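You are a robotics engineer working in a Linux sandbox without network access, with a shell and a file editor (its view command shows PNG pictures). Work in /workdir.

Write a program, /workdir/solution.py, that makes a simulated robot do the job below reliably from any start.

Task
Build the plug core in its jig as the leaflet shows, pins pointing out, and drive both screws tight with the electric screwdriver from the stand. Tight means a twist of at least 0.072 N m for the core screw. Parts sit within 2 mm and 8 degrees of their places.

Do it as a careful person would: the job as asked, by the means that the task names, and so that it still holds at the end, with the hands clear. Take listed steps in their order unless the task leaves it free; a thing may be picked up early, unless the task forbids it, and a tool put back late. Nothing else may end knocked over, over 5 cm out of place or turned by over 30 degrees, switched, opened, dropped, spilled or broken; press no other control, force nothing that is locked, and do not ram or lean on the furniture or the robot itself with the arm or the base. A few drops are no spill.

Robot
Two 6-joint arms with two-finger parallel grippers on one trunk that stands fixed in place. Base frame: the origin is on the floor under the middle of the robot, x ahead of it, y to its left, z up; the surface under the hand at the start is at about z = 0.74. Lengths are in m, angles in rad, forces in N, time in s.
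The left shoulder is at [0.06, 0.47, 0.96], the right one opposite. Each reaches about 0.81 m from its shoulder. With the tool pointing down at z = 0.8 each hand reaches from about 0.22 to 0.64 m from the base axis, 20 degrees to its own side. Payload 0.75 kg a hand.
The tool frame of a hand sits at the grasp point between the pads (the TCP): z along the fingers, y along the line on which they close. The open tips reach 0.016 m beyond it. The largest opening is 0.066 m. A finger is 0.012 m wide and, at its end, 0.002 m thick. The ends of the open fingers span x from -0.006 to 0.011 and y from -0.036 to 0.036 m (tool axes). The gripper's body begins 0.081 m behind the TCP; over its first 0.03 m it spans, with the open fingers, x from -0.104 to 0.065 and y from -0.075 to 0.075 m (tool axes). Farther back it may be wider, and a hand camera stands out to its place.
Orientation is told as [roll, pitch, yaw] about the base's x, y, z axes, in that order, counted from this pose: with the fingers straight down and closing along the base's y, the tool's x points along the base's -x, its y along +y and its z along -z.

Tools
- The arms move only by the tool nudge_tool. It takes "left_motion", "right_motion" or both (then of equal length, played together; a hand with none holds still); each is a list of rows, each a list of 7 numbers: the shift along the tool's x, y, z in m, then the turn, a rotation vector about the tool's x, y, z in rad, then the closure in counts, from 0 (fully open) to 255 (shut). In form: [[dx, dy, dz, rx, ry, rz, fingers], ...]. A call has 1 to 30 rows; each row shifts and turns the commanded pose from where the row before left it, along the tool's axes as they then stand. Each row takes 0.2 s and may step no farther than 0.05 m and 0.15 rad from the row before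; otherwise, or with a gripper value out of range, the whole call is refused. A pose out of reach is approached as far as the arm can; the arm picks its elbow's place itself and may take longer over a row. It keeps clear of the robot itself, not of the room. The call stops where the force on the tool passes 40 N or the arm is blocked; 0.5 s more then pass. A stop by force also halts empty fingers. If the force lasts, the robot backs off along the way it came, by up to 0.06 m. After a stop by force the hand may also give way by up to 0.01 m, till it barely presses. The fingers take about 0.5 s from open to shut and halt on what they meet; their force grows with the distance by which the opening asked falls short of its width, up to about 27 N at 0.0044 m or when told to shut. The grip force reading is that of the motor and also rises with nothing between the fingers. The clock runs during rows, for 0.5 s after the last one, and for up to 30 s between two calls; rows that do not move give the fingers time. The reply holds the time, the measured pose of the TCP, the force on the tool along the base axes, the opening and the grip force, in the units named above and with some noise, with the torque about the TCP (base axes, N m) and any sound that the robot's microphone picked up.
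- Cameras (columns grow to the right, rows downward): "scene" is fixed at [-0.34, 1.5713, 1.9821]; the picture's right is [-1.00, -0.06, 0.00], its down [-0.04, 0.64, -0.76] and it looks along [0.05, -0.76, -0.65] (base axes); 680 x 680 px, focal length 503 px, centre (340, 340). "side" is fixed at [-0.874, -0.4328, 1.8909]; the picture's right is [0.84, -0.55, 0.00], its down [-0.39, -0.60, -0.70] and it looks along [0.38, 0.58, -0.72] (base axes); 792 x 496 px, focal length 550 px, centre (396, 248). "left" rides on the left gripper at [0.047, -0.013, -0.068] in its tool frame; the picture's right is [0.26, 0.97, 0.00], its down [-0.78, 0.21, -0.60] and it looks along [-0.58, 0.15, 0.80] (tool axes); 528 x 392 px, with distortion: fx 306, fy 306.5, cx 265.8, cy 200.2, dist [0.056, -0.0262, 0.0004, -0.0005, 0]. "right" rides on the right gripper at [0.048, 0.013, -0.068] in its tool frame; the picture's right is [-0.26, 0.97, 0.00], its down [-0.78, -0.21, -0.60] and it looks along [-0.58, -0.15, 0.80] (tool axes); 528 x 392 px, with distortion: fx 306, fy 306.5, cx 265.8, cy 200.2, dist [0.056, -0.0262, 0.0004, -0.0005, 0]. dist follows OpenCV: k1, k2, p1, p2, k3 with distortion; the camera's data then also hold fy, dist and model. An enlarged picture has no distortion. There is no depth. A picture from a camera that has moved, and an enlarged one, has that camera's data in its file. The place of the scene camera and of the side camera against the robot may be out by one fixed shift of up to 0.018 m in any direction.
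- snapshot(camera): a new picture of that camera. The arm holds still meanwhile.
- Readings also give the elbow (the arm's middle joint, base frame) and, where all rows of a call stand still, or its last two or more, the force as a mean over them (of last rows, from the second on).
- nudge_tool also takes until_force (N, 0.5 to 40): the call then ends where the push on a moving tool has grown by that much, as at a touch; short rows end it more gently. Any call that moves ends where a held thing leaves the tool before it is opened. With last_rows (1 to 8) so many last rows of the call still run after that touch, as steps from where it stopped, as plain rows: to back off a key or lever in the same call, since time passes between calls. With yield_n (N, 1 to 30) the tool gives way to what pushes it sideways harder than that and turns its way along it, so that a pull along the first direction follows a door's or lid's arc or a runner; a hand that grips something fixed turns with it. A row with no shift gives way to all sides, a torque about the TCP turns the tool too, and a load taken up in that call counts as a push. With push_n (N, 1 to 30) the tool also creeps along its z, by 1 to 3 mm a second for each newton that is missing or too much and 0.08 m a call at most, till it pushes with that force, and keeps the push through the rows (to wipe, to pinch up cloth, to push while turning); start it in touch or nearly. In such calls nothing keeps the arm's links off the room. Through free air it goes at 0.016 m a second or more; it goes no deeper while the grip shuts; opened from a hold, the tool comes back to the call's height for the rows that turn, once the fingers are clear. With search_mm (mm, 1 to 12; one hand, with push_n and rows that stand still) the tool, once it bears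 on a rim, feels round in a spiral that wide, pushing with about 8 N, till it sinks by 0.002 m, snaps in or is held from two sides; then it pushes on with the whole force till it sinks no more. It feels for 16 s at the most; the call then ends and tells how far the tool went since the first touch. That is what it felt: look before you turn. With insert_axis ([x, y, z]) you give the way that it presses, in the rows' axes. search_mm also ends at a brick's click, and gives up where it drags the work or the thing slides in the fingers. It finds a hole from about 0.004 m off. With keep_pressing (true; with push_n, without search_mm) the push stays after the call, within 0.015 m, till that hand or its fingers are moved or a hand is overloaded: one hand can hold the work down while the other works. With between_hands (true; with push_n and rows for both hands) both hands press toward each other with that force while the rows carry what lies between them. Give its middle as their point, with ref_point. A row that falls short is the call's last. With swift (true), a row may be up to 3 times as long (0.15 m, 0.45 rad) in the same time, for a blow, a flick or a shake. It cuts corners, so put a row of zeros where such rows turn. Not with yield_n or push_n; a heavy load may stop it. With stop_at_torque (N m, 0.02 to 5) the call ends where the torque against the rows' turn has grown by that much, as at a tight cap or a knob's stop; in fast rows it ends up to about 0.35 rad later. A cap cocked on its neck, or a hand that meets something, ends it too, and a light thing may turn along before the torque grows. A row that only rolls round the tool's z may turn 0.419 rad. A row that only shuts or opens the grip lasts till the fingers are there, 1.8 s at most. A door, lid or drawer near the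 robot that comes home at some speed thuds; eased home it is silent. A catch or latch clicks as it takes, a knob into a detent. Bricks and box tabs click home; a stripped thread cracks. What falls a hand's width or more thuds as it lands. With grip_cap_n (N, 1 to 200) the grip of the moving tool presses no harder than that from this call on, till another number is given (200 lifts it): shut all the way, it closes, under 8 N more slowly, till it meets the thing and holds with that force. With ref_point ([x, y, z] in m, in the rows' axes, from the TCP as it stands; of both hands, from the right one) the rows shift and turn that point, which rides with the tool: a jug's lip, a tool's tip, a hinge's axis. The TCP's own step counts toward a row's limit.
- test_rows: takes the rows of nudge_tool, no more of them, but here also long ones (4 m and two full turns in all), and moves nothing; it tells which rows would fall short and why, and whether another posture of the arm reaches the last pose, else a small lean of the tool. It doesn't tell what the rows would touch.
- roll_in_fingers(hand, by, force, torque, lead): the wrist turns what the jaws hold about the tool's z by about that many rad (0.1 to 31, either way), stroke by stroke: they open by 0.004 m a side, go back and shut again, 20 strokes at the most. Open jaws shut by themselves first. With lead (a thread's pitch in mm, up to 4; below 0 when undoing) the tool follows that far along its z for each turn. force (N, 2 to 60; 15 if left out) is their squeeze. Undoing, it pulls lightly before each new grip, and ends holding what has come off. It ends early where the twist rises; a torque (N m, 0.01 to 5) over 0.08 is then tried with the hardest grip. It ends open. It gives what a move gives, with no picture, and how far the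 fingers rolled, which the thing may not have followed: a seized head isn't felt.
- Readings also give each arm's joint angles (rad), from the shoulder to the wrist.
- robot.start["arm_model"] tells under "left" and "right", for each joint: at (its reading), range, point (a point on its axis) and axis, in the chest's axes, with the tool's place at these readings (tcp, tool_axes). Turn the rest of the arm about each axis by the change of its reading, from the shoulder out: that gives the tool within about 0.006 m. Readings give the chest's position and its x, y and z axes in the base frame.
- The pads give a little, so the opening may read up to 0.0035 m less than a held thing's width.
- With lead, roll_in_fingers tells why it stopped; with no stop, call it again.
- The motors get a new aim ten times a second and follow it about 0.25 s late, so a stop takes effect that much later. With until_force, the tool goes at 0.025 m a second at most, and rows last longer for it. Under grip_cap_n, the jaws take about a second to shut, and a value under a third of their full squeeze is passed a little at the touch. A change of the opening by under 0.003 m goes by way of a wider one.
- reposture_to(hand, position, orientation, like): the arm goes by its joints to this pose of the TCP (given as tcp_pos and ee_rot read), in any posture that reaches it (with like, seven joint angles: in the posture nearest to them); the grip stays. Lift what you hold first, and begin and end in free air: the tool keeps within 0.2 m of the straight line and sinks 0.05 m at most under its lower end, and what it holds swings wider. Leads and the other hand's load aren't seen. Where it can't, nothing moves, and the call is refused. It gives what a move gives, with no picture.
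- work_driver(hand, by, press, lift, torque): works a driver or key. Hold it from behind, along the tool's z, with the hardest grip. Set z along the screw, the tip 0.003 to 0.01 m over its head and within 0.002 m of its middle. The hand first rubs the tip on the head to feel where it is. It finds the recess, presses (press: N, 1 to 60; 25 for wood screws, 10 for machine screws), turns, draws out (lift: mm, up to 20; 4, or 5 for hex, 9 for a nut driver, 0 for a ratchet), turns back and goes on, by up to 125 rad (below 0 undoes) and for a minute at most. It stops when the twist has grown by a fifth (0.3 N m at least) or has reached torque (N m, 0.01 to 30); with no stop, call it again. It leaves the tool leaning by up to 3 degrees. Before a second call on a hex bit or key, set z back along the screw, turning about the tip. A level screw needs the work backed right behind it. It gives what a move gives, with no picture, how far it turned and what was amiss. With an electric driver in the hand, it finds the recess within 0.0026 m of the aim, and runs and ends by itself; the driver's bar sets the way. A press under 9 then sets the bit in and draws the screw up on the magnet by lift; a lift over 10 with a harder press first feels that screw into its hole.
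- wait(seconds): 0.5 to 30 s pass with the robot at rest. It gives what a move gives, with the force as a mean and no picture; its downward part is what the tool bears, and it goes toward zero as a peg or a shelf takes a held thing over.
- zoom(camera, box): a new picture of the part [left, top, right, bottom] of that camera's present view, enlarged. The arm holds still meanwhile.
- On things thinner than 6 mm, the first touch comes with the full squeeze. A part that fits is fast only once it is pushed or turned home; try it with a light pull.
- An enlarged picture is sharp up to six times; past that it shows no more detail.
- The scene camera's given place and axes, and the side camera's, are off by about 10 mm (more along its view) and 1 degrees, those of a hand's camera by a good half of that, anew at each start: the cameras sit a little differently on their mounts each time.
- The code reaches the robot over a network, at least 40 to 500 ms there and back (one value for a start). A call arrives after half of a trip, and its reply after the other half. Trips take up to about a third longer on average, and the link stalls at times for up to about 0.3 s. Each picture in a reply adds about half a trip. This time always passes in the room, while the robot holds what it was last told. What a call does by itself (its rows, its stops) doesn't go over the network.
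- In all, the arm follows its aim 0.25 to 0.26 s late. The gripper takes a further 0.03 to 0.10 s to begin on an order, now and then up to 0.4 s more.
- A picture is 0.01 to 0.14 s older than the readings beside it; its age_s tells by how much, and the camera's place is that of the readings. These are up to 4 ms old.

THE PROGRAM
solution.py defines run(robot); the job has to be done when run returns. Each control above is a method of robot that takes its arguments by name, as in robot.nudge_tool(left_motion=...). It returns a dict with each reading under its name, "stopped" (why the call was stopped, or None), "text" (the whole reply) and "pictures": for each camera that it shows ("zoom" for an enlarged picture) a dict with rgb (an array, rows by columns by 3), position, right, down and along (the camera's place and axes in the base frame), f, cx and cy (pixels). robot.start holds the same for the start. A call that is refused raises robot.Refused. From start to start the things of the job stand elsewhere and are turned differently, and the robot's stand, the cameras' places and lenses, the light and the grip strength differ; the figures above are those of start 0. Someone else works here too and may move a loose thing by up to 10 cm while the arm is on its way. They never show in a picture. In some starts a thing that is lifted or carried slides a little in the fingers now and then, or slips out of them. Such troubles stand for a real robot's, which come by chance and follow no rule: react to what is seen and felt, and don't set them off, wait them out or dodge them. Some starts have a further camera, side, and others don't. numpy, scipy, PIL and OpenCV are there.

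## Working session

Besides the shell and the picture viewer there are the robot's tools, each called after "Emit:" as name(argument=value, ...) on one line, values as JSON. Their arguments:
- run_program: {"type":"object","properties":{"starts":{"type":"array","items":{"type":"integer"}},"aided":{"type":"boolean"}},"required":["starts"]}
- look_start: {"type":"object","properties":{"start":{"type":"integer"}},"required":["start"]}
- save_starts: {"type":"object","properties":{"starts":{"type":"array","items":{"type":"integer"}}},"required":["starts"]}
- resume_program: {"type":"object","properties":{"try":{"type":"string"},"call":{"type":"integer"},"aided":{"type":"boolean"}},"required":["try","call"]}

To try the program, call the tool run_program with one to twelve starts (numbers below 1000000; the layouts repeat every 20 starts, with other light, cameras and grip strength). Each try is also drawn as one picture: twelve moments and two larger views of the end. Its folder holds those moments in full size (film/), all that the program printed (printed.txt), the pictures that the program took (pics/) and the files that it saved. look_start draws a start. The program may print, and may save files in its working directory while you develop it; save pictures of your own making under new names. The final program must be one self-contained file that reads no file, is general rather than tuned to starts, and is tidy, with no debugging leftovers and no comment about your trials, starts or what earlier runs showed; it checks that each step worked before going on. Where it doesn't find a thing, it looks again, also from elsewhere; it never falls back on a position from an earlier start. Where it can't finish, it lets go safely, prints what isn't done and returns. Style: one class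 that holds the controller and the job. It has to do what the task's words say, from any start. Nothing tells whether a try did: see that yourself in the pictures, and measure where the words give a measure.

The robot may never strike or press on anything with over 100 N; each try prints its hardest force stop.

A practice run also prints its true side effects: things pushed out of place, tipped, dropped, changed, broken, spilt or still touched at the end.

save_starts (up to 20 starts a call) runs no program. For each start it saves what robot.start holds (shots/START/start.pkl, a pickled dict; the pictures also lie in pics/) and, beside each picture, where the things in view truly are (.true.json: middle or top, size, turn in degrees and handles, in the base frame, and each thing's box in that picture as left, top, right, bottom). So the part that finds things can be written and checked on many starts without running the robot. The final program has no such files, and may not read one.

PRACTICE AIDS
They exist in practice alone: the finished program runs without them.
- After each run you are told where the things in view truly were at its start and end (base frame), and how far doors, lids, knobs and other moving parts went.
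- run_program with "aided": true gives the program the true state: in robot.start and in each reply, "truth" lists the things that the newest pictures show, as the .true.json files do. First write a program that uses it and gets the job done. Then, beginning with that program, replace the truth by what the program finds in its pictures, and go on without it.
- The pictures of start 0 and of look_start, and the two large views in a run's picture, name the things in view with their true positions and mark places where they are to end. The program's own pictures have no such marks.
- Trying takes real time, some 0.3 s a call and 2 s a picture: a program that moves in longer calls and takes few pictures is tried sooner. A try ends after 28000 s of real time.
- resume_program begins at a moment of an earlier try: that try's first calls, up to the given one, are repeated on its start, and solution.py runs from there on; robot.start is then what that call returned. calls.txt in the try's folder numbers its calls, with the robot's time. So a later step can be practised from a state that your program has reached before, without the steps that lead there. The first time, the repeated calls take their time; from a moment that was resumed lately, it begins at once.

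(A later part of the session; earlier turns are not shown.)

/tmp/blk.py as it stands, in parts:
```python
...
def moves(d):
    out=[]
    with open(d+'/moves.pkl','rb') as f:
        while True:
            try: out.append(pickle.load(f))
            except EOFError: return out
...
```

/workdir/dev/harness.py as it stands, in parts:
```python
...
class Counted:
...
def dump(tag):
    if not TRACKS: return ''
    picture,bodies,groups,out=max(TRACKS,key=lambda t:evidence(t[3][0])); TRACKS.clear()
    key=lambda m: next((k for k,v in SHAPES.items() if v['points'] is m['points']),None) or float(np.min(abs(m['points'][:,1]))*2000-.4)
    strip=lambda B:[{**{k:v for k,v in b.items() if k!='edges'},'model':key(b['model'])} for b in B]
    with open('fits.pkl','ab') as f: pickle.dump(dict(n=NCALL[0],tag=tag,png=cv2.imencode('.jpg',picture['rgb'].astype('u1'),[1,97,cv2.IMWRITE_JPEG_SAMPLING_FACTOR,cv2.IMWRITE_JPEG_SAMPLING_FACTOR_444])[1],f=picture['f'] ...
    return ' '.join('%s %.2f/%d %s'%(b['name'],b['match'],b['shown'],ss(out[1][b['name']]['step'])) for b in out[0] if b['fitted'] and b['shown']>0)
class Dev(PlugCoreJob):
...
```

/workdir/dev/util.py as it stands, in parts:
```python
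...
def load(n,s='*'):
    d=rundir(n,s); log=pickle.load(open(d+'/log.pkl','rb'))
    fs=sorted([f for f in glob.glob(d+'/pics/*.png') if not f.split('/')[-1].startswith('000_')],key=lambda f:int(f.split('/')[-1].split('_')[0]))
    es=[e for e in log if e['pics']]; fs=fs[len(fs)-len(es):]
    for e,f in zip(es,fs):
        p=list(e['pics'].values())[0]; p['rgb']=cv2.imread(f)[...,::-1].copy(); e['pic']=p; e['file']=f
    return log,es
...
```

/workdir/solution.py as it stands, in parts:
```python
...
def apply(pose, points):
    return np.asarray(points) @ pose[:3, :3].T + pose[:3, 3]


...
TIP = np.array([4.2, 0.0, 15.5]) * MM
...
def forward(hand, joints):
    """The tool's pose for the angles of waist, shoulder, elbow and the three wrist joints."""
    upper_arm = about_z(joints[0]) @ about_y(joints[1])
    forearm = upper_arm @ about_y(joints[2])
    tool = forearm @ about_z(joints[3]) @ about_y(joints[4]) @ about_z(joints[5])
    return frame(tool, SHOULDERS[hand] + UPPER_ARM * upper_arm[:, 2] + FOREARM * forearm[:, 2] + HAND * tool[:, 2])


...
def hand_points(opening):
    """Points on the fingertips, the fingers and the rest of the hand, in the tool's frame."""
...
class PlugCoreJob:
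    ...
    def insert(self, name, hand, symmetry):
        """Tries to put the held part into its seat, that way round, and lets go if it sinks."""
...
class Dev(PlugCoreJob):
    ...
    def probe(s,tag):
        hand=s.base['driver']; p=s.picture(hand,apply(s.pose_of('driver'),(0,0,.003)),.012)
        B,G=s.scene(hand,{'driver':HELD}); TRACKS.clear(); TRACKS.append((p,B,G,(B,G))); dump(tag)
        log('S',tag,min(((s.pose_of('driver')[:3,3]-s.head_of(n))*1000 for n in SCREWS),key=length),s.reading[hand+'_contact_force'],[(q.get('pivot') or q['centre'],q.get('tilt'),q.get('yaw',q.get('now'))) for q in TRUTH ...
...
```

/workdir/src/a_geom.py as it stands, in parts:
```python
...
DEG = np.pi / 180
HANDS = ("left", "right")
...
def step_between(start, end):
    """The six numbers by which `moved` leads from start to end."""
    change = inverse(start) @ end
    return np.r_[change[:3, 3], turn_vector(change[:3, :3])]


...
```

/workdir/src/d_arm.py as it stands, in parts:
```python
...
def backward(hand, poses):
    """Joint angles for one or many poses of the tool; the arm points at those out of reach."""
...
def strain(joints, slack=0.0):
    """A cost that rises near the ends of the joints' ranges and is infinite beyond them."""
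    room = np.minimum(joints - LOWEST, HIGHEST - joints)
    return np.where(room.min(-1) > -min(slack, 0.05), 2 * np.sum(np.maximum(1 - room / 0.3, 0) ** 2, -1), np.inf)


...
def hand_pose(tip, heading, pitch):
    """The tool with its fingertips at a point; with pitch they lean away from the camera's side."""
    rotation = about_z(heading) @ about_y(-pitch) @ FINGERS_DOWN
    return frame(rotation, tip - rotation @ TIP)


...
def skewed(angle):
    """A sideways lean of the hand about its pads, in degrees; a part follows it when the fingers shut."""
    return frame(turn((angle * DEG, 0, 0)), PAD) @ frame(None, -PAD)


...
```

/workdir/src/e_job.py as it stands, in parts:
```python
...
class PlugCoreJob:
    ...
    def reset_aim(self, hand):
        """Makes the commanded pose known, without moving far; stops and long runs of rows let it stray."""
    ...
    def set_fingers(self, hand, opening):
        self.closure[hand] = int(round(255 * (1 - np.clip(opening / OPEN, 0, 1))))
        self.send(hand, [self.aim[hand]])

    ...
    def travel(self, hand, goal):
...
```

```bash
cd /workdir; ls -d runs/043*; cut -c1-700 runs/043*/printed.txt; sed -n 1,75p src/d_arm.py; sed -n '/^def block_grips/,$p' src/d_arm.py | tail -42
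```

```text
runs/043_start112
{'stopped': None, 'text': 'every row is in reach', 'every row is in reach': ''}
left hand would fall short: row 1 (row 1: the arm would meet the robot's body; short by 0.053 m and 0.017 rad; no clear posture reaches the last pose from here)
-90 0 0.745 0.252 7.5 [177.34  15.8  841.5 ]
-90 0 0.77 0.237 10.6 [189.03  67.97 839.5 ]
-90 30 0.745 0.252 -2.7 [177.34 111.93 820.67]
-90 30 0.77 0.238 10.1 [190.12 104.77 829.02]
-90 -30 0.745 0.252 -2.7 [177.34 -27.87 811.47]
-90 -30 0.77 0.236 2.5 [160.94 -27.87 836.47]
0 0 0.745 0.230 -7.3 [172.67  22.   822.5 ]
0 0 0.77 0.200 2.8 [182.84  74.85 830.5 ]
0 20 0.745 0.267 -4.9 [174.46  22.   829.07]
0 20 0.77 0.255 -6.3 [173.71  22.   823.06]
-170 0 0.745 0.217 -1.5 [177.3   91.68 832.5 ]
-170 0 0.77 0.216 3.0 [182.98  91.27 830.5 ]
-170 -20 0.745 0.333 3.9 [183.69  45.96 835.32]
-170 -20 0.77 0.239 -0.6 [176.5   87.68 833.44]
-45 0 0.745 0.237 -3.6 [176.36  71.07 822.5 ]
-45 0 0.77 0.235 9.9 [188.19  28.77 839.5 ]
-135 0 0.745 0.245 7.5 [167.47  78.85 841.5 ]
-135 0 0.77 0.239 7.7 [185.34  64.01 839.5 ]
0.24 [0.2384, 0.0453, 0.7974] [0.3, -0.8, -0.1] ["left joints allow a turn about the tool's z of: [2.618, -3.316]"] ['stopped', 'text', 'time_s', "left joints allow a turn about the tool's z of", 'chest position', 'chest axes', 'truth', 'pictures']
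0.22 [0.2376, 0.0462, 0.7951] [1.1, -1.3, 0.8] ["left hand out of reach, approached as far as the arm can: row 1 (row 1: the arm would meet the robot's body; short by 0.018 m and 0.017 rad)", "left joints allow a turn about the tool's z of: [0.0, 0.0]"] ['stopped', 'text', 'time_s', 'left hand out of reach, approached as far as the arm can', "left joints allow a turn about the tool's z of", 'chest position', 'chest axes', 'truth', 'pictures']
0.2 [0.2376, 0.0462, 0.7951] [1.4, -0.2, 1.5] ["left hand out of reach, approached as far as the arm can: row 1 (row 1: the arm would meet the robot's body; short by 0.02 m and 0.0 rad)", "left joints allow a turn about the tool's z of: [0.0, 0.0]"] ['stopped', 'text', 'time_s', 'left hand out of reach, approached as far as the arm can', "left joints allow a turn about the tool's z of", 'chest position', 'chest axes', 'truth', 'pictures']
0.19 [0.2375, 0.0463, 0.795] [1.7, -0.3, 1.7] ["left hand out of reach, approached as far as the arm can: row 1 (row 1: the arm would meet the robot's body; short by 0.01 m and 0.0 rad)", "left joints allow a turn about the tool's z of: [0.0, 0.0]"] ['stopped', 'text', 'time_s', 'left hand out of reach, approached as far as the arm can', "left joints allow a turn about the tool's z of", 'chest position', 'chest axes', 'truth', 'pictures']
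0.18 [0.2375, 0.0463, 0.795] [1.8, -1.7, 2.3] ["left hand out of reach, approached as far as the arm can: row 1 (row 1: the arm would meet the robot's body; short by 0.011 m and 0.0 rad)", "left joints allow a turn about the tool's z of: [0.0, 0.0]"] ['stopped', 'text', 'time_s', 'left hand out of reach, approached as far as the arm can', "left joints allow a turn about the tool's z of", 'chest position', 'chest axes', 'truth', 'pictures']
0.22 [0.273, 0.0487, 0.7952] [-0.9, 1.3, 0.4] ["left joints allow a turn about the tool's z of: [2.443, -3.491]"] ['stopped', 'text', 'time_s', "left joints allow a turn about the tool's z of", 'chest position', 'chest axes', 'truth', 'pictures']
# ---------------------------------------------------------------- the arms

UPPER_ARM, FOREARM, HAND = 0.30594, 0.30, 0.19974
SHOULDERS = {"left": np.array([0.06, 0.47, 0.96]), "right": np.array([0.06, -0.47, 0.96])}
STRAIGHTEST = 0.3
LOWEST = np.array([-2.0, -1.2, STRAIGHTEST + 0.05, -2.9, 0.25, -2.9])
HIGHEST = np.array([2.0, 1.38, 2.6, 2.9, 2.1, 2.9])
PLAY = np.array([4.5, 11.0, 4.5, 2.5, 1.0, 3.0]) * 0.001
PLAY_PER_NEWTON = np.array([0, 1.8, 0, 0, 0, 0]) * 0.001
STIFFNESS = np.array([90.0, 265.0, 227.0, 90.0, 90.0, 15.0])
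TIP = np.array([4.2, 0.0, 15.5]) * MM
PLATFORM_TOP, PLATFORM_EDGE = 0.842, 190


def forward(hand, joints):
    """The tool's pose for the angles of waist, shoulder, elbow and the three wrist joints."""
    upper_arm = about_z(joints[0]) @ about_y(joints[1])
    forearm = upper_arm @ about_y(joints[2])
    tool = forearm @ about_z(joints[3]) @ about_y(joints[4]) @ about_z(joints[5])
    return frame(tool, SHOULDERS[hand] + UPPER_ARM * upper_arm[:, 2] + FOREARM * forearm[:, 2] + HAND * tool[:, 2])


def backward(hand, poses):
    """Joint angles for one or many poses of the tool; the arm points at those out of reach."""
    wrist = poses[..., :3, 3] - HAND * poses[..., :3, 2] - SHOULDERS[hand]
    span = length(wrist)
    waist = np.arctan2(wrist[..., 1], wrist[..., 0])
    elbow = np.arccos(np.clip((span ** 2 - UPPER_ARM ** 2 - FOREARM ** 2) / (2 * UPPER_ARM * FOREARM), -1, 1))
    elbow = np.maximum(elbow, STRAIGHTEST)
    shoulder = (np.arccos(wrist[..., 2] / span)
                - np.arctan2(FOREARM * np.sin(elbow), UPPER_ARM + FOREARM * np.cos(elbow)))
    forearm = Rotation.from_euler("ZY", np.stack([waist, shoulder + elbow], -1)).as_matrix()
    rest = forearm.swapaxes(-1, -2) @ poses[..., :3, :3]
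    return np.stack([waist, shoulder, elbow, np.arctan2(rest[..., 1, 2], rest[..., 0, 2]),
                     np.arccos(np.clip(rest[..., 2, 2], -1, 1)), np.arctan2(rest[..., 2, 1], -rest[..., 2, 0])], -1)


def arm_jacobian(hand, joints, point):
    """How a point of the tool shifts and the tool turns (base axes) per radian of each joint."""
    rotation, pivot, axes, pivots = np.eye(3), SHOULDERS[hand], [], []
    for angle, axis, link in zip(joints, (2, 1, 1, 2, 1, 2), (0, UPPER_ARM, FOREARM, 0, 0, HAND)):
        rotation = rotation @ (about_z if axis == 2 else about_y)(angle)
        axes.append(rotation[:, axis])
        pivots.append(pivot)
        pivot = pivot + link * rotation[:, 2]
    return np.hstack([np.cross(axes, pivot + rotation @ point - pivots), axes]).T


def gap_between(pose, goal, point):
    return np.r_[apply(goal, point) - apply(pose, point), turn_vector(goal[:3, :3] @ pose[:3, :3].T)]


def sag(hand, joints, load=0.0):
    """By how much the joints rest off their aim under the arm's own weight and a load (N) at the fingertips."""
    weight = np.array([0, 10.5, 8.5, 7.0, 7.0, 7.0])
    torques = weight * arm_jacobian(hand, joints, (-0.015, 0, -0.11))[2] + load * arm_jacobian(hand, joints, TIP)[2]
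    return -torques / STIFFNESS


def joint_errors(joints, errors):
    """What the joint readings lack: a constant for each, and the bending of shoulder and elbow."""
    forearm = FOREARM * np.sin(joints[..., 1] + joints[..., 2])
    levers = np.stack([UPPER_ARM * np.sin(joints[..., 1]) + forearm, forearm], -1)
    return errors[:6] + levers * errors[6:8] @ np.eye(6)[1:3]


def true_pose(hand, joints, errors):
    """The tool's pose given the errors of the joints, of the hand's mounting, and a shift for the rest."""
    return shifted(moved(forward(hand, joints + joint_errors(joints, errors)), errors[8:14]), errors[14:])


def strain(joints, slack=0.0):
    """A cost that rises near the ends of the joints' ranges and is infinite beyond them."""
    room = np.minimum(joints - LOWEST, HIGHEST - joints)
    return np.where(room.min(-1) > -min(slack, 0.05), 2 * np.sum(np.maximum(1 - room / 0.3, 0) ** 2, -1), np.inf)
def block_grips(size, middle, costs):
    """Grips on a block that has any side up, and those by which it can be tipped over onto the next side."""
    def level(up, depth):
        half = abs(up @ size) / 2
        return up, max(half - depth, 0.8 - half)

    ways = []
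    for across, width, cost in zip(np.eye(3), size, costs):
        for up in [turn(angle * DEG * across).round() @ np.roll(across, 1) for angle in range(0, 360, 90)]:
            if cost is None:
                break
            ways += grips(across, width, cost, middle, range(-48, 49, 6 if up[2] else 16), level(up, 8))
            ways += grips(across, width, cost + 2, middle, range(-48, 49, 8) if up[2] else (), level(up, 5.5))
            ways += grips(across, width, cost + 1, middle, range(36, 55, 3),
                          level(up, 10.5), level(np.cross(across, up), 10.5))
    return ways


def round_grips(width, height, closings, cost):
    """Grips on an upright round thing; `cost` rises with the turn away from closing along its y."""
    return [way for closing in closings
            for way in grips(about_z(closing * DEG)[:, 0], width, cost[0] + cost[1] * abs(closing - 90),
                             (0, 0, height), range(-48, 49, 6), (UP, 0))]


def grip_table():
    ways = {kind: block_grips((*FOOTPRINTS[kind], 16), (0, 0, 8), costs) for kind, costs in
            (("fork", (0, 3, 2)), ("divider", (0, 3, 1)), ("cutout", (1, 0, 1)), ("carrier", (None, 0, 0)))}
    ways["screw"] = (block_grips((8.6, 8.6, 11), (0, 0, 15.5), (0, None, None))
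                     + round_grips(8.6, 13, range(30, 180, 30), (0, 0)))
    ways["shell"] = (round_grips(50, 2.5, (80, 90, 100), (0, 0.02)) + round_grips(50, 4.7, range(40, 141, 10), (1.5, 0))
                     + grips(np.eye(3)[1], 24, 2, (29, 0, 4.7), range(-48, 49, 6), (UP, 0)))
    ways["cover"] = round_grips(50, 7, range(40, 141, 10), (0, 0.01)) + round_grips(50, 11, (60, 90, 120), (2, 0))
    ways["core"] = ways["shell"] + round_grips(50, 13, range(40, 141, 10), (3, 0.01))
    ways["driver"] = [(hand_pose(0.135 * UP, heading * DEG, pitch * DEG), 42, abs(pitch + 72) / 30 + heading % 180 / 9)
                      for heading in range(0, 360, 90) for pitch in range(-90, -64, 5)]
    return {kind: dict(zip(("pose", "width", "cost"), map(np.array, zip(*rows)))) for kind, rows in ways.items()}


GRIPS = grip_table()
```

View /workdir/runs/044_start136/film.png

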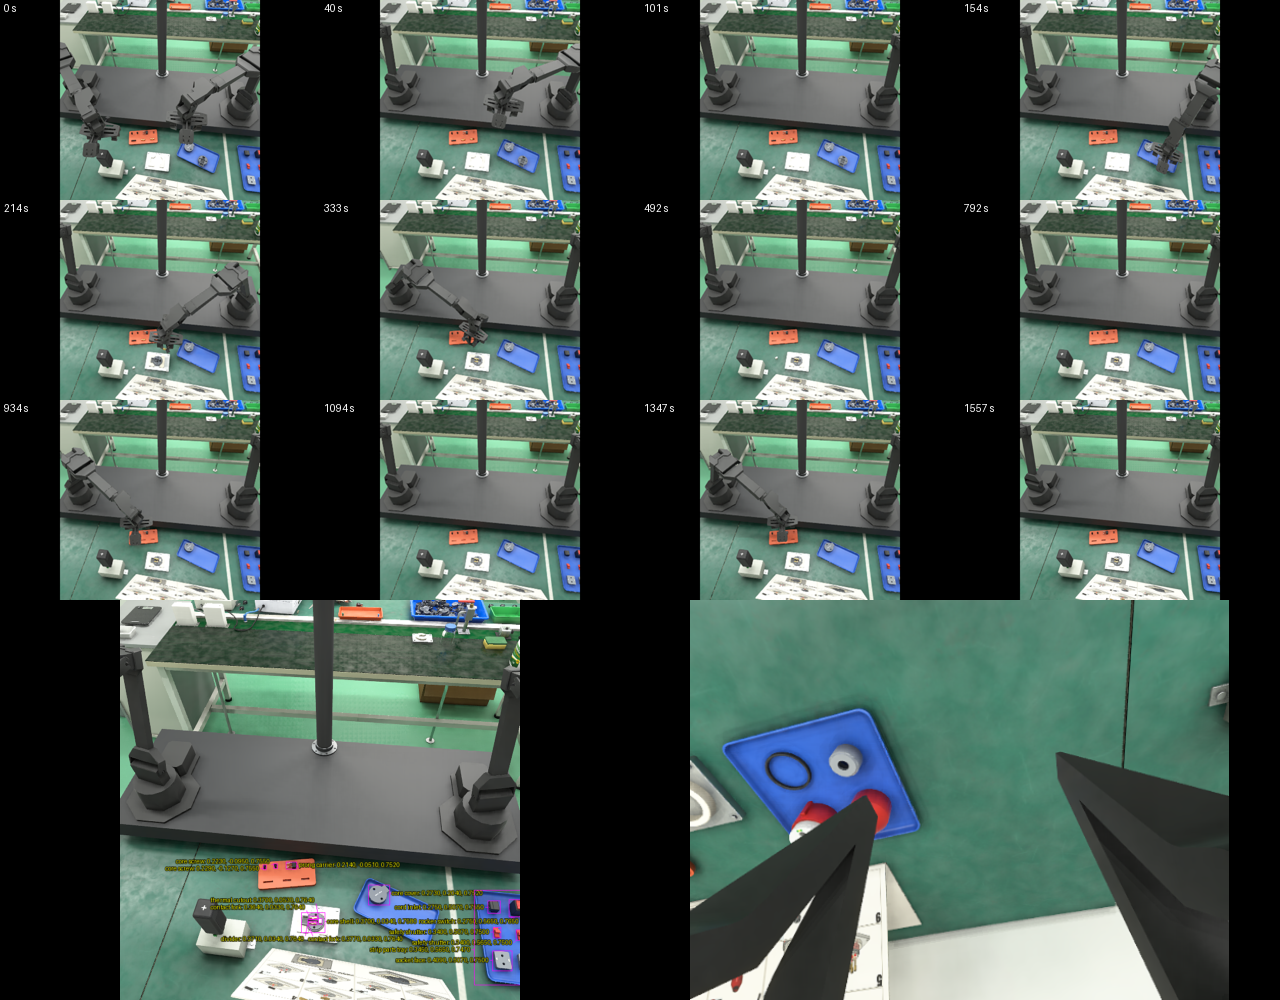

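```bash
cd /workdir; ./lg 33_36 690 720 170; sed -n '696,712p' runs/033_start36/calls.txt | cut -c1-200; grep -n "carrier" src/b_shapes.py; grep -n "def finger_section" -A12 src/b_shapes.py; python - <<'E'
import pickle,numpy as np
np.set_printoptions(precision=3,suppress=True,linewidth=200)
from solution import *
f=open('runs/033_start36/moves.pkl','rb')
while True:
    try: m=pickle.load(f)
    except EOFError: break
    if 695<m['n']<722: print(m['n'],m['rows'],apply(m['tool'],TIP)*1000,apply(forward(m['hand'],m['aim']),TIP)*1000,m['bias']*1000,m['F'])
E
```

```text
[690]study l jig 0.88/1287 (-0.3 -0.1 -0.0|0.1 -0.1 -0.1) 1fork 0.84/250 (0.1 0.0|0.7) 2fork 0.80/219 (-0.1 0.4|1.7) shell 0.74/2126 (-0.2 0.3|-2.4) divider 0.71/325 (-0.
[690]SITS cutout False
[694]travel r [ 1.06  1.07  0.81 -0.05  1.08  0.08] (0.4 1.3 -0.9|-0.0 -0.0 0.5)
[695]study r jig 0.93/1347 (-0.0 -1.1 0.6|-0.0 0.1 -0.5) 1fork 0.86/247 (0.2 -0.1|0.5) 2fork 0.90/220 (-0.1 0.3|1.0) shell 0.82/2087 (-0.3 0.5|-1.5) divider 0.94/335 (0.6
[695]SITS cutout True
[695]STEP fit carrier
[695]PLAN carrier right lean 18 (np.int64(17), 12) at (207.3 -39.6 744.2|-0.0 0.1 -80.4) holder 0.1s
[698]travel r [1.09 0.73 1.58 0.46 0.79 2.16] (0.8 2.1 4.0|0.7 -0.3 0.1)
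[699]study r holder 1.00/1105 (0.1 0.4|-0.1) carrier 0.90/300 (0.0 0.2 -0.0|0.1 -0.0 -1.6) 1screw 0.89/105 (-0.1 -0.2 -0.0|-1.8 -3.2 -0.0)
[702]approach 3 (0.5 0.4 0.6|0.2 -0.1 -0.2)
[703]study r holder 0.99/505 (0.0 0.5 0.5|0.2 0.1 -0.1) carrier 0.79/783 (0.2 -0.3 0.0|-0.6 0.5 -0.5) 1screw 1.00/5 (-0.0 -0.0 0.0|0.2 -0.1 -0.0)
[704]approach 1 (-0.5 -0.2 -0.1|-0.2 0.0 0.2)
[709]lower 4 (0.6 0.7 -0.6|-0.0 -0.2 -0.2) [ 0.5 -2.3  4.2] 
[711]pinch carrier 17 16.0
[714]approach 3 (-0.5 -0.5 -0.8|-0.3 0.1 -0.2)
[715]approach 1 (-0.2 -0.3 -0.6|-0.1 0.0 0.2)
[716]travel r [0.91 0.83 1.26 0.21 0.8  2.39] (1.1 0.5 -2.4|-0.1 0.2 -0.0)
[717]HOLD carrier True 406 +2.8/+0 m0.65; 529 +1.1/-0 m0.64; 527 +2.0/-8 m0.86; 526 +2.0/-5 m0.82; tilt 0>1 true 6
[718]travel r [0.94 0.96 1.07 0.21 0.87 2.42] (-1.8 1.1 -0.8|0.1 -0.0 0.1)
[719]study r jig 0.71/920 (0.6 0.6 -0.8|-0.0 0.0 0.0) 1fork 0.96/219 (0.4 -0.4|0.4) 2fork 0.92/192 (0.0 -0.1|0.3) carrier 0.61/529 (0.0 -0.0|-0.0) shell 0.70/1530 (1.2 0.
[719]held True (0.3 2.4 36.4|-0.0 -0.1 -0.2)
696 1125.6 s nudge_tool
697 1132.3 s nudge_tool
698 1133.4 s nudge_tool
699 1133.5 s zoom
700 1134.6 s nudge_tool
701 1135.5 s nudge_tool
702 1136.4 s nudge_tool
703 1136.5 s zoom
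704 1137.7 s nudge_tool
705 1139.1 s nudge_tool
706 1140.1 s nudge_tool
707 1140.9 s nudge_tool
708 1141.8 s nudge_tool
709 1142.6 s nudge_tool
710 1143.5 s nudge_tool
711 1144.5 s nudge_tool
712 1145.4 s nudge_tool
9:FOOTPRINTS = {"shell": (50, 50), "fork": (22, 4), "divider": (26, 3), "cutout": (8, 12), "carrier": (11, 17),
12:           "carrier": (-22, -22), "first screw": (32, -22), "second screw": (64, -22)}
61:def carrier_prisms(pose=None):
72:    return solid(*shell_prisms(), *carrier_prisms(at(26.5, 0, SLOT_FLOOR)), *cover_prisms(at(0, 0, SHELL_FLANGE)),
103:    "carrier": solid(*carrier_prisms()), "screw": solid(*screw_prisms()),
87:def finger_section(z, opening, side):
88-    """The outline of one finger at the height z of the tool's frame."""
89-    x0, x1, inner, outer = (np.interp(z, (-81, -50, -30, 15.5), row) for row in
90-                            ((-30, -23.1, -16.3, -0.8), (22, 22.2, 18.2, 9.1), (4, 5, 4.4, 0.2), (28, 28, 21.7, 1.7)))
91-    return box(x0, x1, *sorted(side * (opening / 2 + y) for y in (inner, outer)))
92-
93-
94-def fingers_shape(opening):
95-    return solid(*[prism(finger_section(z0, opening, side), z0, z1, BLACK, top=finger_section(z1, opening, side),
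96-                         wall=BLACK, trust=(trust, trust, 0))
97-                   for side in (1, -1) for z0, z1, trust in ((-30, 15.5, 1), (-50, -30, 0), (-70, -50, 0))])
98-
99-
696 1 [357.01  38.81 802.22] [365.63  39.78 812.53] [-13.91   9.69  -7.6    0.75  12.69   2.2 ] [-0.4, 0.5, 0.5]
698 26 [205.2  -40.49 784.84] [212.71 -34.14 798.25] [-13.91   9.69  -7.6    0.75  12.69   2.2 ] [1.1, 2.2, -1.5]
700 1 [204.11 -42.28 775.09] [213.63 -33.79 781.71] [-13.91   3.73  -7.4    2.86  11.91   1.9 ] [-1.4, -1.7, 0.3]
701 1 [204.57 -38.88 768.46] [218.33 -32.17 774.86] [-13.91   3.73  -9.98   4.77  10.32  -0.62] [-0.5, -1.8, 0.5]
702 1 [206.54 -38.06 769.25] [221.69 -28.94 784.96] [-15.79   3.73 -10.48   4.99   8.85  -3.01] [-0.6, -0.5, -0.4]
704 1 [207.11 -37.43 765.02] [219.06 -32.07 770.51] [-15.79   2.12 -10.48   4.99   7.65  -3.01] [-0.2, -1.6, 1.3]
705 1 [206.24 -38.12 763.56] [219.06 -32.07 770.51] [-15.79   3.05 -11.54   4.99   8.35  -3.01] [-0.8, -2.3, 1.0]
706 1 [206.38 -38.06 760.23] [215.71 -30.66 766.99] [-15.79   3.05 -11.54   4.99   8.35  -3.01] [-0.9, -2.3, 0.9]
707 1 [206.41 -37.44 757.75] [215.25 -31.43 763.08] [-15.79   3.05 -11.54   4.99   8.35  -3.01] [-0.3, -1.4, 0.4]
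708 1 [206.72 -37.1  755.75] [214.72 -32.36 759.94] [-15.79   3.05 -11.54   4.99   8.35  -3.01] [0.3, -0.3, 1.4]
709 1 [206.04 -38.28 754.02] [214.9  -31.88 758.22] [-15.79   3.05 -11.54   4.99   8.35  -3.01] [0.5, -2.3, 4.2]
710 1 [206.59 -37.22 754.06] [216.81 -31.58 763.39] [-15.79   3.05 -11.54   4.99   8.35  -3.01] [-0.2, -0.6, 0.3]
711 1 [206.47 -37.18 754.79] [216.81 -31.58 763.39] [-15.79   3.05 -11.54   4.99   8.35  -3.01] [-0.3, -2.3, 2.9]
712 1 [207.27 -37.33 755.63] [220.1  -30.11 771.92] [-15.79   3.05 -11.54   4.99   8.35  -3.01] [1.1, 1.4, -1.2]
713 1 [207.32 -38.5  759.21] [216.43 -28.46 776.53] [-15.79  -0.25 -11.54   3.69   9.73  -2.58] [0.9, -0.4, -1.8]
714 1 [206.96 -36.71 764.56] [215.58 -27.86 780.67] [-13.4   -2.79 -11.54   3.69   9.73   0.66] [0.6, -0.4, -1.4]
715 1 [206.65 -36.91 790.41] [216.33 -27.05 808.17] [-12.46  -2.79 -11.54   1.92  10.22   4.5 ] [1.0, -0.2, -1.9]
716 10 [365.53 -22.2  813.22] [381.62 -17.99 825.11] [-12.26  -2.79 -12.58   1.06  10.86   4.5 ] [-1.8, -2.9, 0.3]
718 7 [368.81  16.08 801.62] [378.5   23.81 814.26] [-13.49   3.37 -17.22   1.06  10.97   4.5 ] [-1.5, -2.8, 0.0]
720 1 [369.51  16.72 793.28] [378.15  24.73 815.95] [-11.07   3.78 -17.22   1.06  10.45   4.5 ] [2.0, 3.3, -1.0]
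721 1 [366.82  15.46 784.35] [374.91  24.07 806.69] [-11.07  -0.3   -9.8    3.08   9.25   1.59] [1.7, 3.1, -0.7]
```

```bash
cd /workdir; sed -n 58,68p src/b_shapes.py; ls -t dev | head -40 | tr '\n' ' '; grep -l "plan_grip" dev/*.py; cat > dev/x.py <<'E'
def run(robot):
    j=Dev(Counted(robot)); rng=np.random.default_rng(int(abs(robot.start['left_tcp_pos'][0])*1e4+abs(robot.start['right_tcp_pos'][1])*1e5)); out=[]
    for k in HANDS: j.reset_aim(k)
    print(robot.start['chest position'],robot.start['chest axes'])
    for h,sg in (('left',1),('right',-1)):
      for opening in (22,56):
        j.travel(h,hand_pose((0.33,sg*0.1,1.02),-sg*1.0,0)); j.set_fingers(h,opening)
        def test(*goals):
            rows=[step_between(a,b).tolist()+[j.closure[h]] for a,b in zip((forward(h,j.aim[h]),*goals),goals)]
            return robot.test_rows(**{h+'_motion':rows})['text']
        n=0
        while n<10:
            head=-sg*1.1+rng.uniform(-2.6,2.6); pitch=rng.uniform(-25,25)*DEG; skew=rng.choice([0,0,12,-12]); z=rng.uniform(0.745,0.775); y=sg*rng.uniform(0,.15)
            P=lambda x: hand_pose((x,y,z),head,pitch)@skewed(skew)
            if not all(np.isfinite(strain(backward(h,P(x)))) for x in (.18,.3)): continue
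            mid=forward(h,(j.aim[h]+backward(h,P(.34)))/2)
            lo,hi=0.15,0.31; why=''
            for _ in range(7):
                x=(lo+hi)/2; t=test(mid,P(.34),P(x))
                if t.startswith('every'): hi=x
                else: lo=x; why=t
            n+=1; out.append((h,opening,P((lo+hi)/2),why))
    pickle.dump(out,open('probe.pkl','wb'))
E
./mk x
```

```text
    return solid(prism(box(-11, 11, -2, 2), 0, 11.2, BRASS, trust=(0.6, 0.6, 1), bevel=0.4), *prongs)


def carrier_prisms(pose=None):
    pins = [prism(box(5.5, 23.5, y - 0.75, y + 0.75), 7, 13, PALE, trust=(1, 0, 0), pose=pose) for y in (-6.35, 6.35)]
    return [prism(box(-5.5, 5.5, -8.5, 8.5), 0, 16, 1.3 * np.array(BLACK), pose=pose, bevel=0.6), *pins]


def screw_prisms(pose=None):
    return [prism(arc(2.5, count=16), 0, 16, BLACK, wall=BLACK, pose=pose),
            prism(arc(4.3), 16, SCREW_LENGTH, BLACK, wall=BLACK, trust=(1, 1, 1), pose=pose)]
harness.py idset.py x.py c1.py drop.py full.py h6.py stall.py h5.py h4.py h3.py h2.py holds.pkl holdset.py hv.py feelstat.py hold.py wire.py heldstat.py quick.py lay.py depth.py st.py p4.py p3.py p2.py p1.py t9.py ed.py t8.py t7.py t6.py t5.py t4.py drv.pkl t2.py t3.py mv.py ov.py t1.py dev/harness.py
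dev/lay.py
```

Emit:
run_program(starts=[112,122,136], aided=true)

```text
start 112: the program ran to its end; ended at 79 s after 294 calls; force stops 0; side effects: none; picture: runs/045_start112/film.png
truly, at the start (base frame, m): core shell middle [0.512, 0.307, 0.75], turned 165.0 degrees; core cover middle [0.464, 0.225, 0.752], turned -104.0 degrees; contact fork middle [0.399, 0.005, 0.752], turned -64.0 degrees; contact fork middle [0.422, -0.042, 0.752], turned -64.0 degrees; divider middle [0.445, -0.091, 0.752], turned -64.0 degrees; thermal cutout middle [0.383, -0.185, 0.748], turned 151.0 degrees; prong carrier middle [0.376, -0.05, 0.752], turned -64.0 degrees; core screw middle [0.396, -0.09, 0.755], turned -64.0 degrees; core screw middle [0.41, -0.119, 0.755], turned -64.0 degrees; shell tray middle [0.515, 0.286, 0.747], turned -119.0 degrees; core parts holder middle [0.402, -0.052, 0.745], turned -64.0 degrees; electric cross screwdriver middle [0.589, -0.18, 0.899], turned -90.0 degrees; way bar (green end pushed in: it drives in; red: o middle [0.584, -0.18, 0.848], slid to 0.005 (shut -0.005, open 0.005); cord inlet middle [0.425, 0.507, 0.755], turned -90.0 degrees; electric cross screwdriver shaft middle [0.59, -0.18, 0.795], turned to 0.0 degrees (shut 0.0, open 360.0); safety shutter middle [0.49, 0.507, 0.75], turned -90.0 degrees
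truly, at the end (base frame, m): core shell middle [0.512, 0.307, 0.75], turned 165.0 degrees; core cover middle [0.464, 0.225, 0.752], turned -104.0 degrees; contact fork middle [0.399, 0.005, 0.752], turned -64.0 degrees; contact fork middle [0.422, -0.042, 0.752], turned -64.0 degrees; divider middle [0.445, -0.091, 0.752], turned -64.0 degrees; thermal cutout middle [0.383, -0.185, 0.748], turned 151.0 degrees; prong carrier middle [0.376, -0.05, 0.752], turned -64.0 degrees; core screw middle [0.396, -0.09, 0.755], turned -64.0 degrees; core screw middle [0.41, -0.119, 0.755], turned -64.0 degrees; core parts holder middle [0.402, -0.052, 0.745], turned -64.0 degrees; electric cross screwdriver middle [0.589, -0.18, 0.899], turned -90.0 degrees; rocker switch middle [0.425, 0.565, 0.765], turned -90.0 degrees; cord inlet middle [0.425, 0.507, 0.755], turned -90.0 degrees; way bar (green end pushed in: it drives in; red: o middle [0.584, -0.18, 0.848], slid to 0.005 (shut -0.005, open 0.005); surge module middle [0.425, 0.623, 0.754], turned -90.0 degrees; safety shutter middle [0.49, 0.507, 0.75], turned -90.0 degrees
truly, parts that move: way bar (green end pushed in: it drives in; red: o slides from -5 (shut) to 5 (open) mm: 5 at the start, 5 to 5 on the way, 5 at the end; electric cross screwdriver shaft turns from 0 (shut) to 360 (open) degrees: 0 at the start, 0 to 0 on the way, 0 at the end
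[-0.0001, -0.0002, 0.96] [[1.0, -0.0002, 0.0], [0.0002, 1.0, 0.0], [0.0, 0.0, 1.0]]

start 122: the program ran to its end; ended at 134 s after 293 calls; force stops 0; side effects: none; picture: runs/045_start122/film.png
truly, at the start (base frame, m): core shell middle [0.426, 0.254, 0.75], turned -149.0 degrees; core cover middle [0.46, 0.173, 0.752], turned -59.0 degrees; contact fork middle [0.4, -0.082, 0.752], turned -87.0 degrees; contact fork middle [0.403, -0.134, 0.752], turned -87.0 degrees; divider middle [0.407, -0.188, 0.752], turned -87.0 degrees; thermal cutout middle [0.468, -0.263, 0.748], turned 56.0 degrees; prong carrier middle [0.359, -0.124, 0.752], turned -87.0 degrees; core screw middle [0.362, -0.169, 0.755], turned -87.0 degrees; core screw middle [0.363, -0.201, 0.755], turned -87.0 degrees; electric cross screwdriver middle [0.589, -0.23, 0.899], turned -90.0 degrees; way bar (green end pushed in: it drives in; red: o middle [0.584, -0.23, 0.848], slid to 0.005 (shut -0.005, open 0.005); electric cross screwdriver shaft middle [0.59, -0.23, 0.795], turned to 0.0 degrees (shut 0.0, open 360.0); core parts holder middle [0.382, -0.135, 0.745], turned -87.0 degrees; shell tray middle [0.435, 0.214, 0.747], turned -59.0 degrees
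truly, at the end (base frame, m): core shell middle [0.426, 0.254, 0.75], turned -149.0 degrees; core cover middle [0.46, 0.173, 0.752], turned -59.0 degrees; contact fork middle [0.4, -0.082, 0.752], turned -87.0 degrees; contact fork middle [0.403, -0.134, 0.752], turned -87.0 degrees; divider middle [0.407, -0.188, 0.752], turned -87.0 degrees; thermal cutout middle [0.468, -0.263, 0.748], turned 56.0 degrees; prong carrier middle [0.359, -0.124, 0.752], turned -87.0 degrees; core screw middle [0.362, -0.169, 0.755], turned -87.0 degrees; core screw middle [0.363, -0.201, 0.755], turned -87.0 degrees; core parts holder middle [0.382, -0.135, 0.745], turned -87.0 degrees; rocker switch middle [0.425, 0.515, 0.765], turned -90.0 degrees; electric cross screwdriver middle [0.589, -0.23, 0.899], turned -90.0 degrees; surge module middle [0.425, 0.573, 0.754], turned -90.0 degrees; cord inlet middle [0.425, 0.457, 0.755], turned -90.0 degrees; way bar (green end pushed in: it drives in; red: o middle [0.584, -0.23, 0.848], slid to 0.005 (shut -0.005, open 0.005); safety shutter middle [0.49, 0.515, 0.75], turned -90.0 degrees
truly, parts that move: way bar (green end pushed in: it drives in; red: o slides from -5 (shut) to 5 (open) mm: 5 at the start, 5 to 5 on the way, 5 at the end; electric cross screwdriver shaft turns from 0 (shut) to 360 (open) degrees: 0 at the start, 0 to 0 on the way, 0 at the end
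[0.0001, 0.0001, 0.96] [[1.0, -0.0002, 0.0], [0.0002, 1.0, 0.0], [0.0, 0.0, 1.0]]

start 136: the program ran to its end; ended at 48 s after 293 calls; force stops 0; side effects: none; picture: runs/045_start136/film.png
truly, at the start (base frame, m): core shell middle [0.342, 0.274, 0.75], turned -19.0 degrees; core cover middle [0.273, 0.204, 0.752], turned 130.0 degrees; contact fork middle [0.25, -0.006, 0.752], turned -79.0 degrees; contact fork middle [0.26, -0.057, 0.752], turned -79.0 degrees; divider middle [0.27, -0.11, 0.752], turned -79.0 degrees; thermal cutout middle [0.416, -0.078, 0.748], turned -152.0 degrees; prong carrier middle [0.214, -0.053, 0.752], turned -79.0 degrees; core screw middle [0.223, -0.097, 0.755], turned -79.0 degrees; core screw middle [0.229, -0.128, 0.755], turned -79.0 degrees; electric cross screwdriver middle [0.439, -0.18, 0.899], turned -90.0 degrees; way bar (green end pushed in: it drives in; red: o middle [0.434, -0.18, 0.848], slid to 0.005 (shut -0.005, open 0.005); core parts holder middle [0.238, -0.061, 0.745], turned -79.0 degrees; shell tray middle [0.312, 0.251, 0.747], turned -111.0 degrees; core leaflet middle [0.553, 0.143, 0.873], turned -93.0 degrees
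truly, at the end (base frame, m): core shell middle [0.342, 0.274, 0.75], turned -19.0 degrees; core cover middle [0.273, 0.204, 0.752], turned 130.0 degrees; contact fork middle [0.25, -0.006, 0.752], turned -79.0 degrees; contact fork middle [0.26, -0.057, 0.752], turned -79.0 degrees; divider middle [0.27, -0.11, 0.752], turned -79.0 degrees; thermal cutout middle [0.416, -0.078, 0.748], turned -152.0 degrees; prong carrier middle [0.214, -0.053, 0.752], turned -79.0 degrees; core screw middle [0.223, -0.097, 0.755], turned -79.0 degrees; core screw middle [0.229, -0.128, 0.755], turned -79.0 degrees; electric cross screwdriver middle [0.439, -0.18, 0.899], turned -90.0 degrees; way bar (green end pushed in: it drives in; red: o middle [0.434, -0.18, 0.848], slid to 0.005 (shut -0.005, open 0.005); electric cross screwdriver shaft middle [0.44, -0.18, 0.795], turned to 0.0 degrees (shut 0.0, open 360.0); rocker switch middle [0.275, 0.565, 0.765], turned -90.0 degrees; cord inlet middle [0.275, 0.507, 0.755], turned -90.0 degrees; safety shutter middle [0.34, 0.507, 0.75], turned -90.0 degrees; safety shutter middle [0.34, 0.565, 0.75], turned -90.0 degrees
truly, parts that move: way bar (green end pushed in: it drives in; red: o slides from -5 (shut) to 5 (open) mm: 5 at the start, 5 to 5 on the way, 5 at the end; electric cross screwdriver shaft turns from 0 (shut) to 360 (open) degrees: 0 at the start, 0 to 0 on the way, 0 at the end
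[0.0001, -0.0002, 0.9599] [[1.0, -0.0002, 0.0], [0.0002, 1.0, 0.0], [0.0, 0.0, 1.0]]
```

```bash
cd /workdir; cat dev/lay.py; ./mk; cat > dev/plat.py <<'E'
import sys,glob,pickle; sys.path.insert(0,'/workdir')
from solution import *
np.set_printoptions(precision=1,suppress=True,linewidth=200)
D=[r for f in sorted(glob.glob('/workdir/runs/045*/probe.pkl')) for r in pickle.load(open(f,'rb')) if "row 3: the arm would meet the robot's body" in r[3] and 'row 2' not in r[3] and 'row 1' not in r[3]]
print(len(D))
def dist(P,X,Z): return np.hypot(np.maximum(P[:,0]-X,0),np.maximum(P[:,2]-Z,0))+np.minimum(np.maximum(P[:,0]-X,P[:,2]-Z),0)
if __name__=='__main__':
  for mode in ('actual',66):
    best=[]
    for X in np.arange(.15,.2,.002):
        for Z in np.arange(.80,.86,.002):
            d=np.array([dist(apply(T,np.vstack(hand_points(o if mode=='actual' else 66))),X,Z).min() for h,o,T,w in D[::2]])
            best.append((d.std()*1000,d.mean()*1000,X,Z))
    print(mode,np.array(sorted(best)[:3])*(1,1,1000,1000))
    _,_,X,Z=min(best); rows=[]
    for h,o,T,w in D:
        Q=np.vstack(hand_points(o if mode=='actual' else 66)); P=apply(T,Q); d=dist(P,X,Z); rows.append((tuple((Q[d.argmin()]*(1,0,1)*1000).round()),o,round(d.min()*1000)))
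    for k in sorted({r[:2] for r in rows}): print(np.array(k[0]),k[1],sorted(r[2] for r in rows if r[:2]==k))
E
python dev/plat.py
```

```text
import sys,json,glob,pickle; sys.path[:0]=['/workdir','/workdir/dev']
from solution import *
class Fake:
    def __init__(s,k): s.start=pickle.load(open(f'/workdir/shots/{k}/start.pkl','rb'))
def layout(k):
    T={}
    for f in glob.glob(f'/workdir/shots/{k}/pics/*true.json'):
        d=json.load(open(f))
        for q in (d if isinstance(d,list) else d.get('things',d)): T[q['name']]=q
    j=PlugCoreJob(Fake(k))
    def put(n,t,z,off=(0,0)):
        if t in T:
            q=T[t]; j.note_standing(n,frame(about_z(q['yaw']*DEG),(*q['centre'][:2],z))@at(*off,0))
    put('holder','core parts holder',TABLE); put('tray','shell tray',TABLE); put('stand','electric cross screwdriver',TABLE); put('leaflet','core leaflet',TABLE,(0,-96))
    put('shell','core shell',.744,(-5,0)); put('cover','core cover',.744,(-4,0)); put('cutout','thermal cutout',TABLE)
    j.note_standing('jig',frame(about_z(-np.pi/2),j.pose_of('stand')[:3,3]+(-.068,.22,0))); j.note_seated('driver','stand',at(0,0,6)); j.mount={'right':0,'left':0}
    for n,(x,y) in POCKETS.items():
        if n not in j.base: j.note_seated(n,'holder',at(x,y,4))
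    return j,T
if __name__=='__main__':
  import time
  for k in map(int,sys.argv[1:]) if sys.argv[1:] else range(20):
    j,T=layout(k); s=''; t=time.time()
    for n in [*SEATS,'driver']:
        if n not in j.base: s+=' ?'; j.note_seated(n,*SEATS[n]); continue
        try:
            h,g,w,sk=j.plan_grip(n); tool=j.pose_of(n)@g; j.joints[h]=j.joints_for(h,tool); j.note_carried(n,h,j.pose_of(n))
            s+=' %s%d/%d%s'%(h[0],w,np.arcsin(tool[2,0])/DEG,'*'*(j.easiest(n,j.goals_of(n)) is None))
        except InterruptedError as e: s+=' NONE'
        if n!='driver': j.note_seated(n,*SEATS[n])
    print(k,s,'%.0fs'%(time.time()-t))
118
actual [[  3.5 -21.7 200.  848. ]
 [  3.5 -19.7 198.  846. ]
 [  3.5 -17.7 196.  844. ]]
[-104.   -0.  -96.] 22 [-21, -20, -19, -16]
[-104.   -0.  -96.] 56 [-30, -26, -21, -16]
[-30.  -0. -81.] 22 [-26, -18, -13, -8]
[-28.   0. -72.] 22 [-17]
[-26.   0. -63.] 22 [-17]
[-26.  -0. -63.] 56 [-22]
[-24.   0. -54.] 22 [-25, -24, -24, -22, -21]
[-24.  -0. -54.] 56 [-25, -24, -23]
[-21.   0. -45.] 22 [-21, -21, -21, -20, -17]
[-21.  -0. -45.] 56 [-23, -21]
[-18.  -0. -36.] 22 [-24, -22, -22, -18]
[-18.   0. -36.] 56 [-23, -22, -20, -20, -19, -19, -18, -18]
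[-15.   0. -27.] 56 [-21]
[-1. -0. 16.] 22 [-21]
[ 9. -0. 16.] 22 [-27, -26, -23]
[ 9.  0. 16.] 56 [-24, -23, -22, -21]
[ 18.  -0. -27.] 22 [-23, -19]
[ 18.   0. -27.] 56 [-25, -24, -23, -23, -22]
[ 19.   0. -36.] 22 [-21, -20, -19, -17]
[ 19.  -0. -36.] 56 [-23, -21, -19]
[ 20.   0. -81.] 22 [-20, -11]
[ 20.  -0. -81.] 56 [-22, -20]
[ 21.  -0. -45.] 22 [-22, -22, -20, -20, -19, -19]
[ 21.   0. -45.] 56 [-24, -23, -23, -22, -21, -21, -20, -20, -20, -19]
[ 22.  -0. -72.] 56 [-14]
[ 22.   0. -54.] 22 [-21, -21, -21]
[ 22.  -0. -54.] 56 [-24, -23, -20, -19, -19]
[ 62.  -0. -62.] 22 [-33, -31, -29, -28, -26, -25, -25, -24, -24, -23, -23, -21, -21]
[ 62.  -0. -62.] 56 [-35, -34, -30, -26, -26, -24, -22, -22, -21, -20, -20]
66 [[  4.9 -24.8 198.  852. ]
 [  4.9 -20.8 194.  848. ]
 [  4.9  -8.8 182.  836. ]]
[-104.   -0.  -96.] 22 [-22, -20]
[-104.   -0.  -96.] 56 [-30, -30, -21, -20]
[-30.  -0. -81.] 22 [-26, -23, -22, -18, -17]
[-28.   0. -72.] 22 [-20]
[-26.   0. -63.] 22 [-23, -22]
[-26.  -0. -63.] 56 [-25]
[-24.   0. -54.] 22 [-28, -28]
[-24.  -0. -54.] 56 [-28, -24, -22, -21]
[-21.   0. -45.] 22 [-34, -32]
[-21.   0. -45.] 56 [-26, -21, -19]
[-18.  -0. -36.] 22 [-41, -40, -35, -30, -28, -26, -23]
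[-18.  -0. -36.] 56 [-23, -21, -20, -20, -19, -18]
[-15.  -0. -27.] 22 [-36, -35]
[-15.   0. -27.] 56 [-23]
[-12.   0. -18.] 22 [-39]
[-1. -0. 16.] 22 [-28]
[ 9. -0. 16.] 22 [-26, -25, -25]
[ 9.  0. 16.] 56 [-25, -22, -22, -21]
[ 16.  -0. -18.] 22 [-38, -30]
[ 18.   0. -27.] 22 [-37, -36, -33, -27, -25]
[ 18.   0. -27.] 56 [-28, -26, -26, -25, -25]
[ 19.  -0. -36.] 22 [-32, -25, -22]
[ 19.  -0. -36.] 56 [-25, -23, -20]
[ 20.   0. -81.] 22 [-24, -15]
[ 20.  -0. -81.] 56 [-23, -20]
[ 21.  -0. -45.] 22 [-41, -35, -32, -32, -29, -29, -28]
[ 21.   0. -45.] 56 [-26, -26, -25, -25, -22, -22, -21, -20, -20, -19]
[ 22.  -0. -72.] 56 [-16]
[ 22.   0. -54.] 22 [-19]
[ 22.  -0. -54.] 56 [-27, -25, -23]
[ 35.  -0. -62.] 56 [-22]
[ 62.  -0. -62.] 22 [-37, -27, -26, -26, -25, -23, -23, -22, -21, -19]
[ 62.  -0. -62.] 56 [-33, -32, -30, -28, -26, -26, -24, -23, -22, -21, -20, -19]
```

```bash
cd /workdir; sed -n 1,75p src/a_geom.py; grep -n "forward(" src/*.py | cut -c1-150; grep -n "headroom(" src/*.py | cut -c1-170
```

```text
"""Builds the plug core in its jig and drives both screws.

The arms are soft and their readings are off by millimetres and degrees, so every fine move is
steered by the hand's own camera: solid models of the parts are fitted to the edges in its picture.
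Lengths are in metres, except that shapes are written down in millimetres.
"""
import contextlib
import itertools

import cv2
import numpy as np
from scipy.spatial.transform import Rotation

MM = 0.001
DEG = np.pi / 180
HANDS = ("left", "right")
TABLE = 0.74
UP = np.array([0.0, 0.0, 1.0])
FINGERS_DOWN = np.diag([-1.0, 1.0, -1.0])


# ---------------------------------------------------------------- poses

def frame(rotation=None, position=(0, 0, 0)):
    pose = np.eye(4)
    if rotation is not None:
        pose[:3, :3] = rotation
    pose[:3, 3] = position
    return pose


def inverse(pose):
    return frame(pose[:3, :3].T, -pose[:3, :3].T @ pose[:3, 3])


def about_y(angle):
    c, s = np.cos(angle), np.sin(angle)
    return np.array([[c, 0, s], [0, 1, 0], [-s, 0, c]])


def about_z(angle):
    c, s = np.cos(angle), np.sin(angle)
    return np.array([[c, -s, 0], [s, c, 0], [0, 0, 1]])


def turn(vector):
    return Rotation.from_rotvec(vector).as_matrix()


def turn_vector(rotation):
    return Rotation.from_matrix(rotation).as_rotvec()


def apply(pose, points):
    return np.asarray(points) @ pose[:3, :3].T + pose[:3, 3]


def shifted(pose, shift):
    return frame(pose[:3, :3], pose[:3, 3] + shift)


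def moved(pose, step):
    """The pose after a shift and a turn (six numbers) along its own axes."""
    return pose @ frame(turn(step[3:]), step[:3])


def step_between(start, end):
    """The six numbers by which `moved` leads from start to end."""
    change = inverse(start) @ end
    return np.r_[change[:3, 3], turn_vector(change[:3, :3])]


def yaw_of(pose):
    return np.arctan2(pose[1, 0], pose[0, 0])

src/d_arm.py:15:def forward(hand, joints):
src/d_arm.py:69:    return shifted(moved(forward(hand, joints + joint_errors(joints, errors)), errors[8:14]), errors[14:])
src/e_job.py:177:            pose = raised(forward(hand, self.aim_for(hand, self.joints[hand])), height * MM)
src/e_job.py:191:                poses = [forward(hand, joints) for joints in np.linspace(self.aim[hand], aim, count)]
src/e_job.py:298:            middle = forward(hand, (up[-1] + down[-1]) / 2)
src/e_job.py:347:        self.nominal_mount.setdefault(hand, inverse(forward(hand, self.joints[hand])) @ camera)
src/d_arm.py:136:def headroom(heights, poses, points):
src/e_job.py:282:        spare = [headroom(heights, poses, points) - margin * MM
src/e_job.py:308:                                  + [headroom(maps[2 * k], poses, points) for points in load], 0) for k in (0, 1))
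src/f_handle.py:76:            costs += 3 * (headroom(maps[1], poses, sight) < -0.025) + self.variety(len(costs))
```

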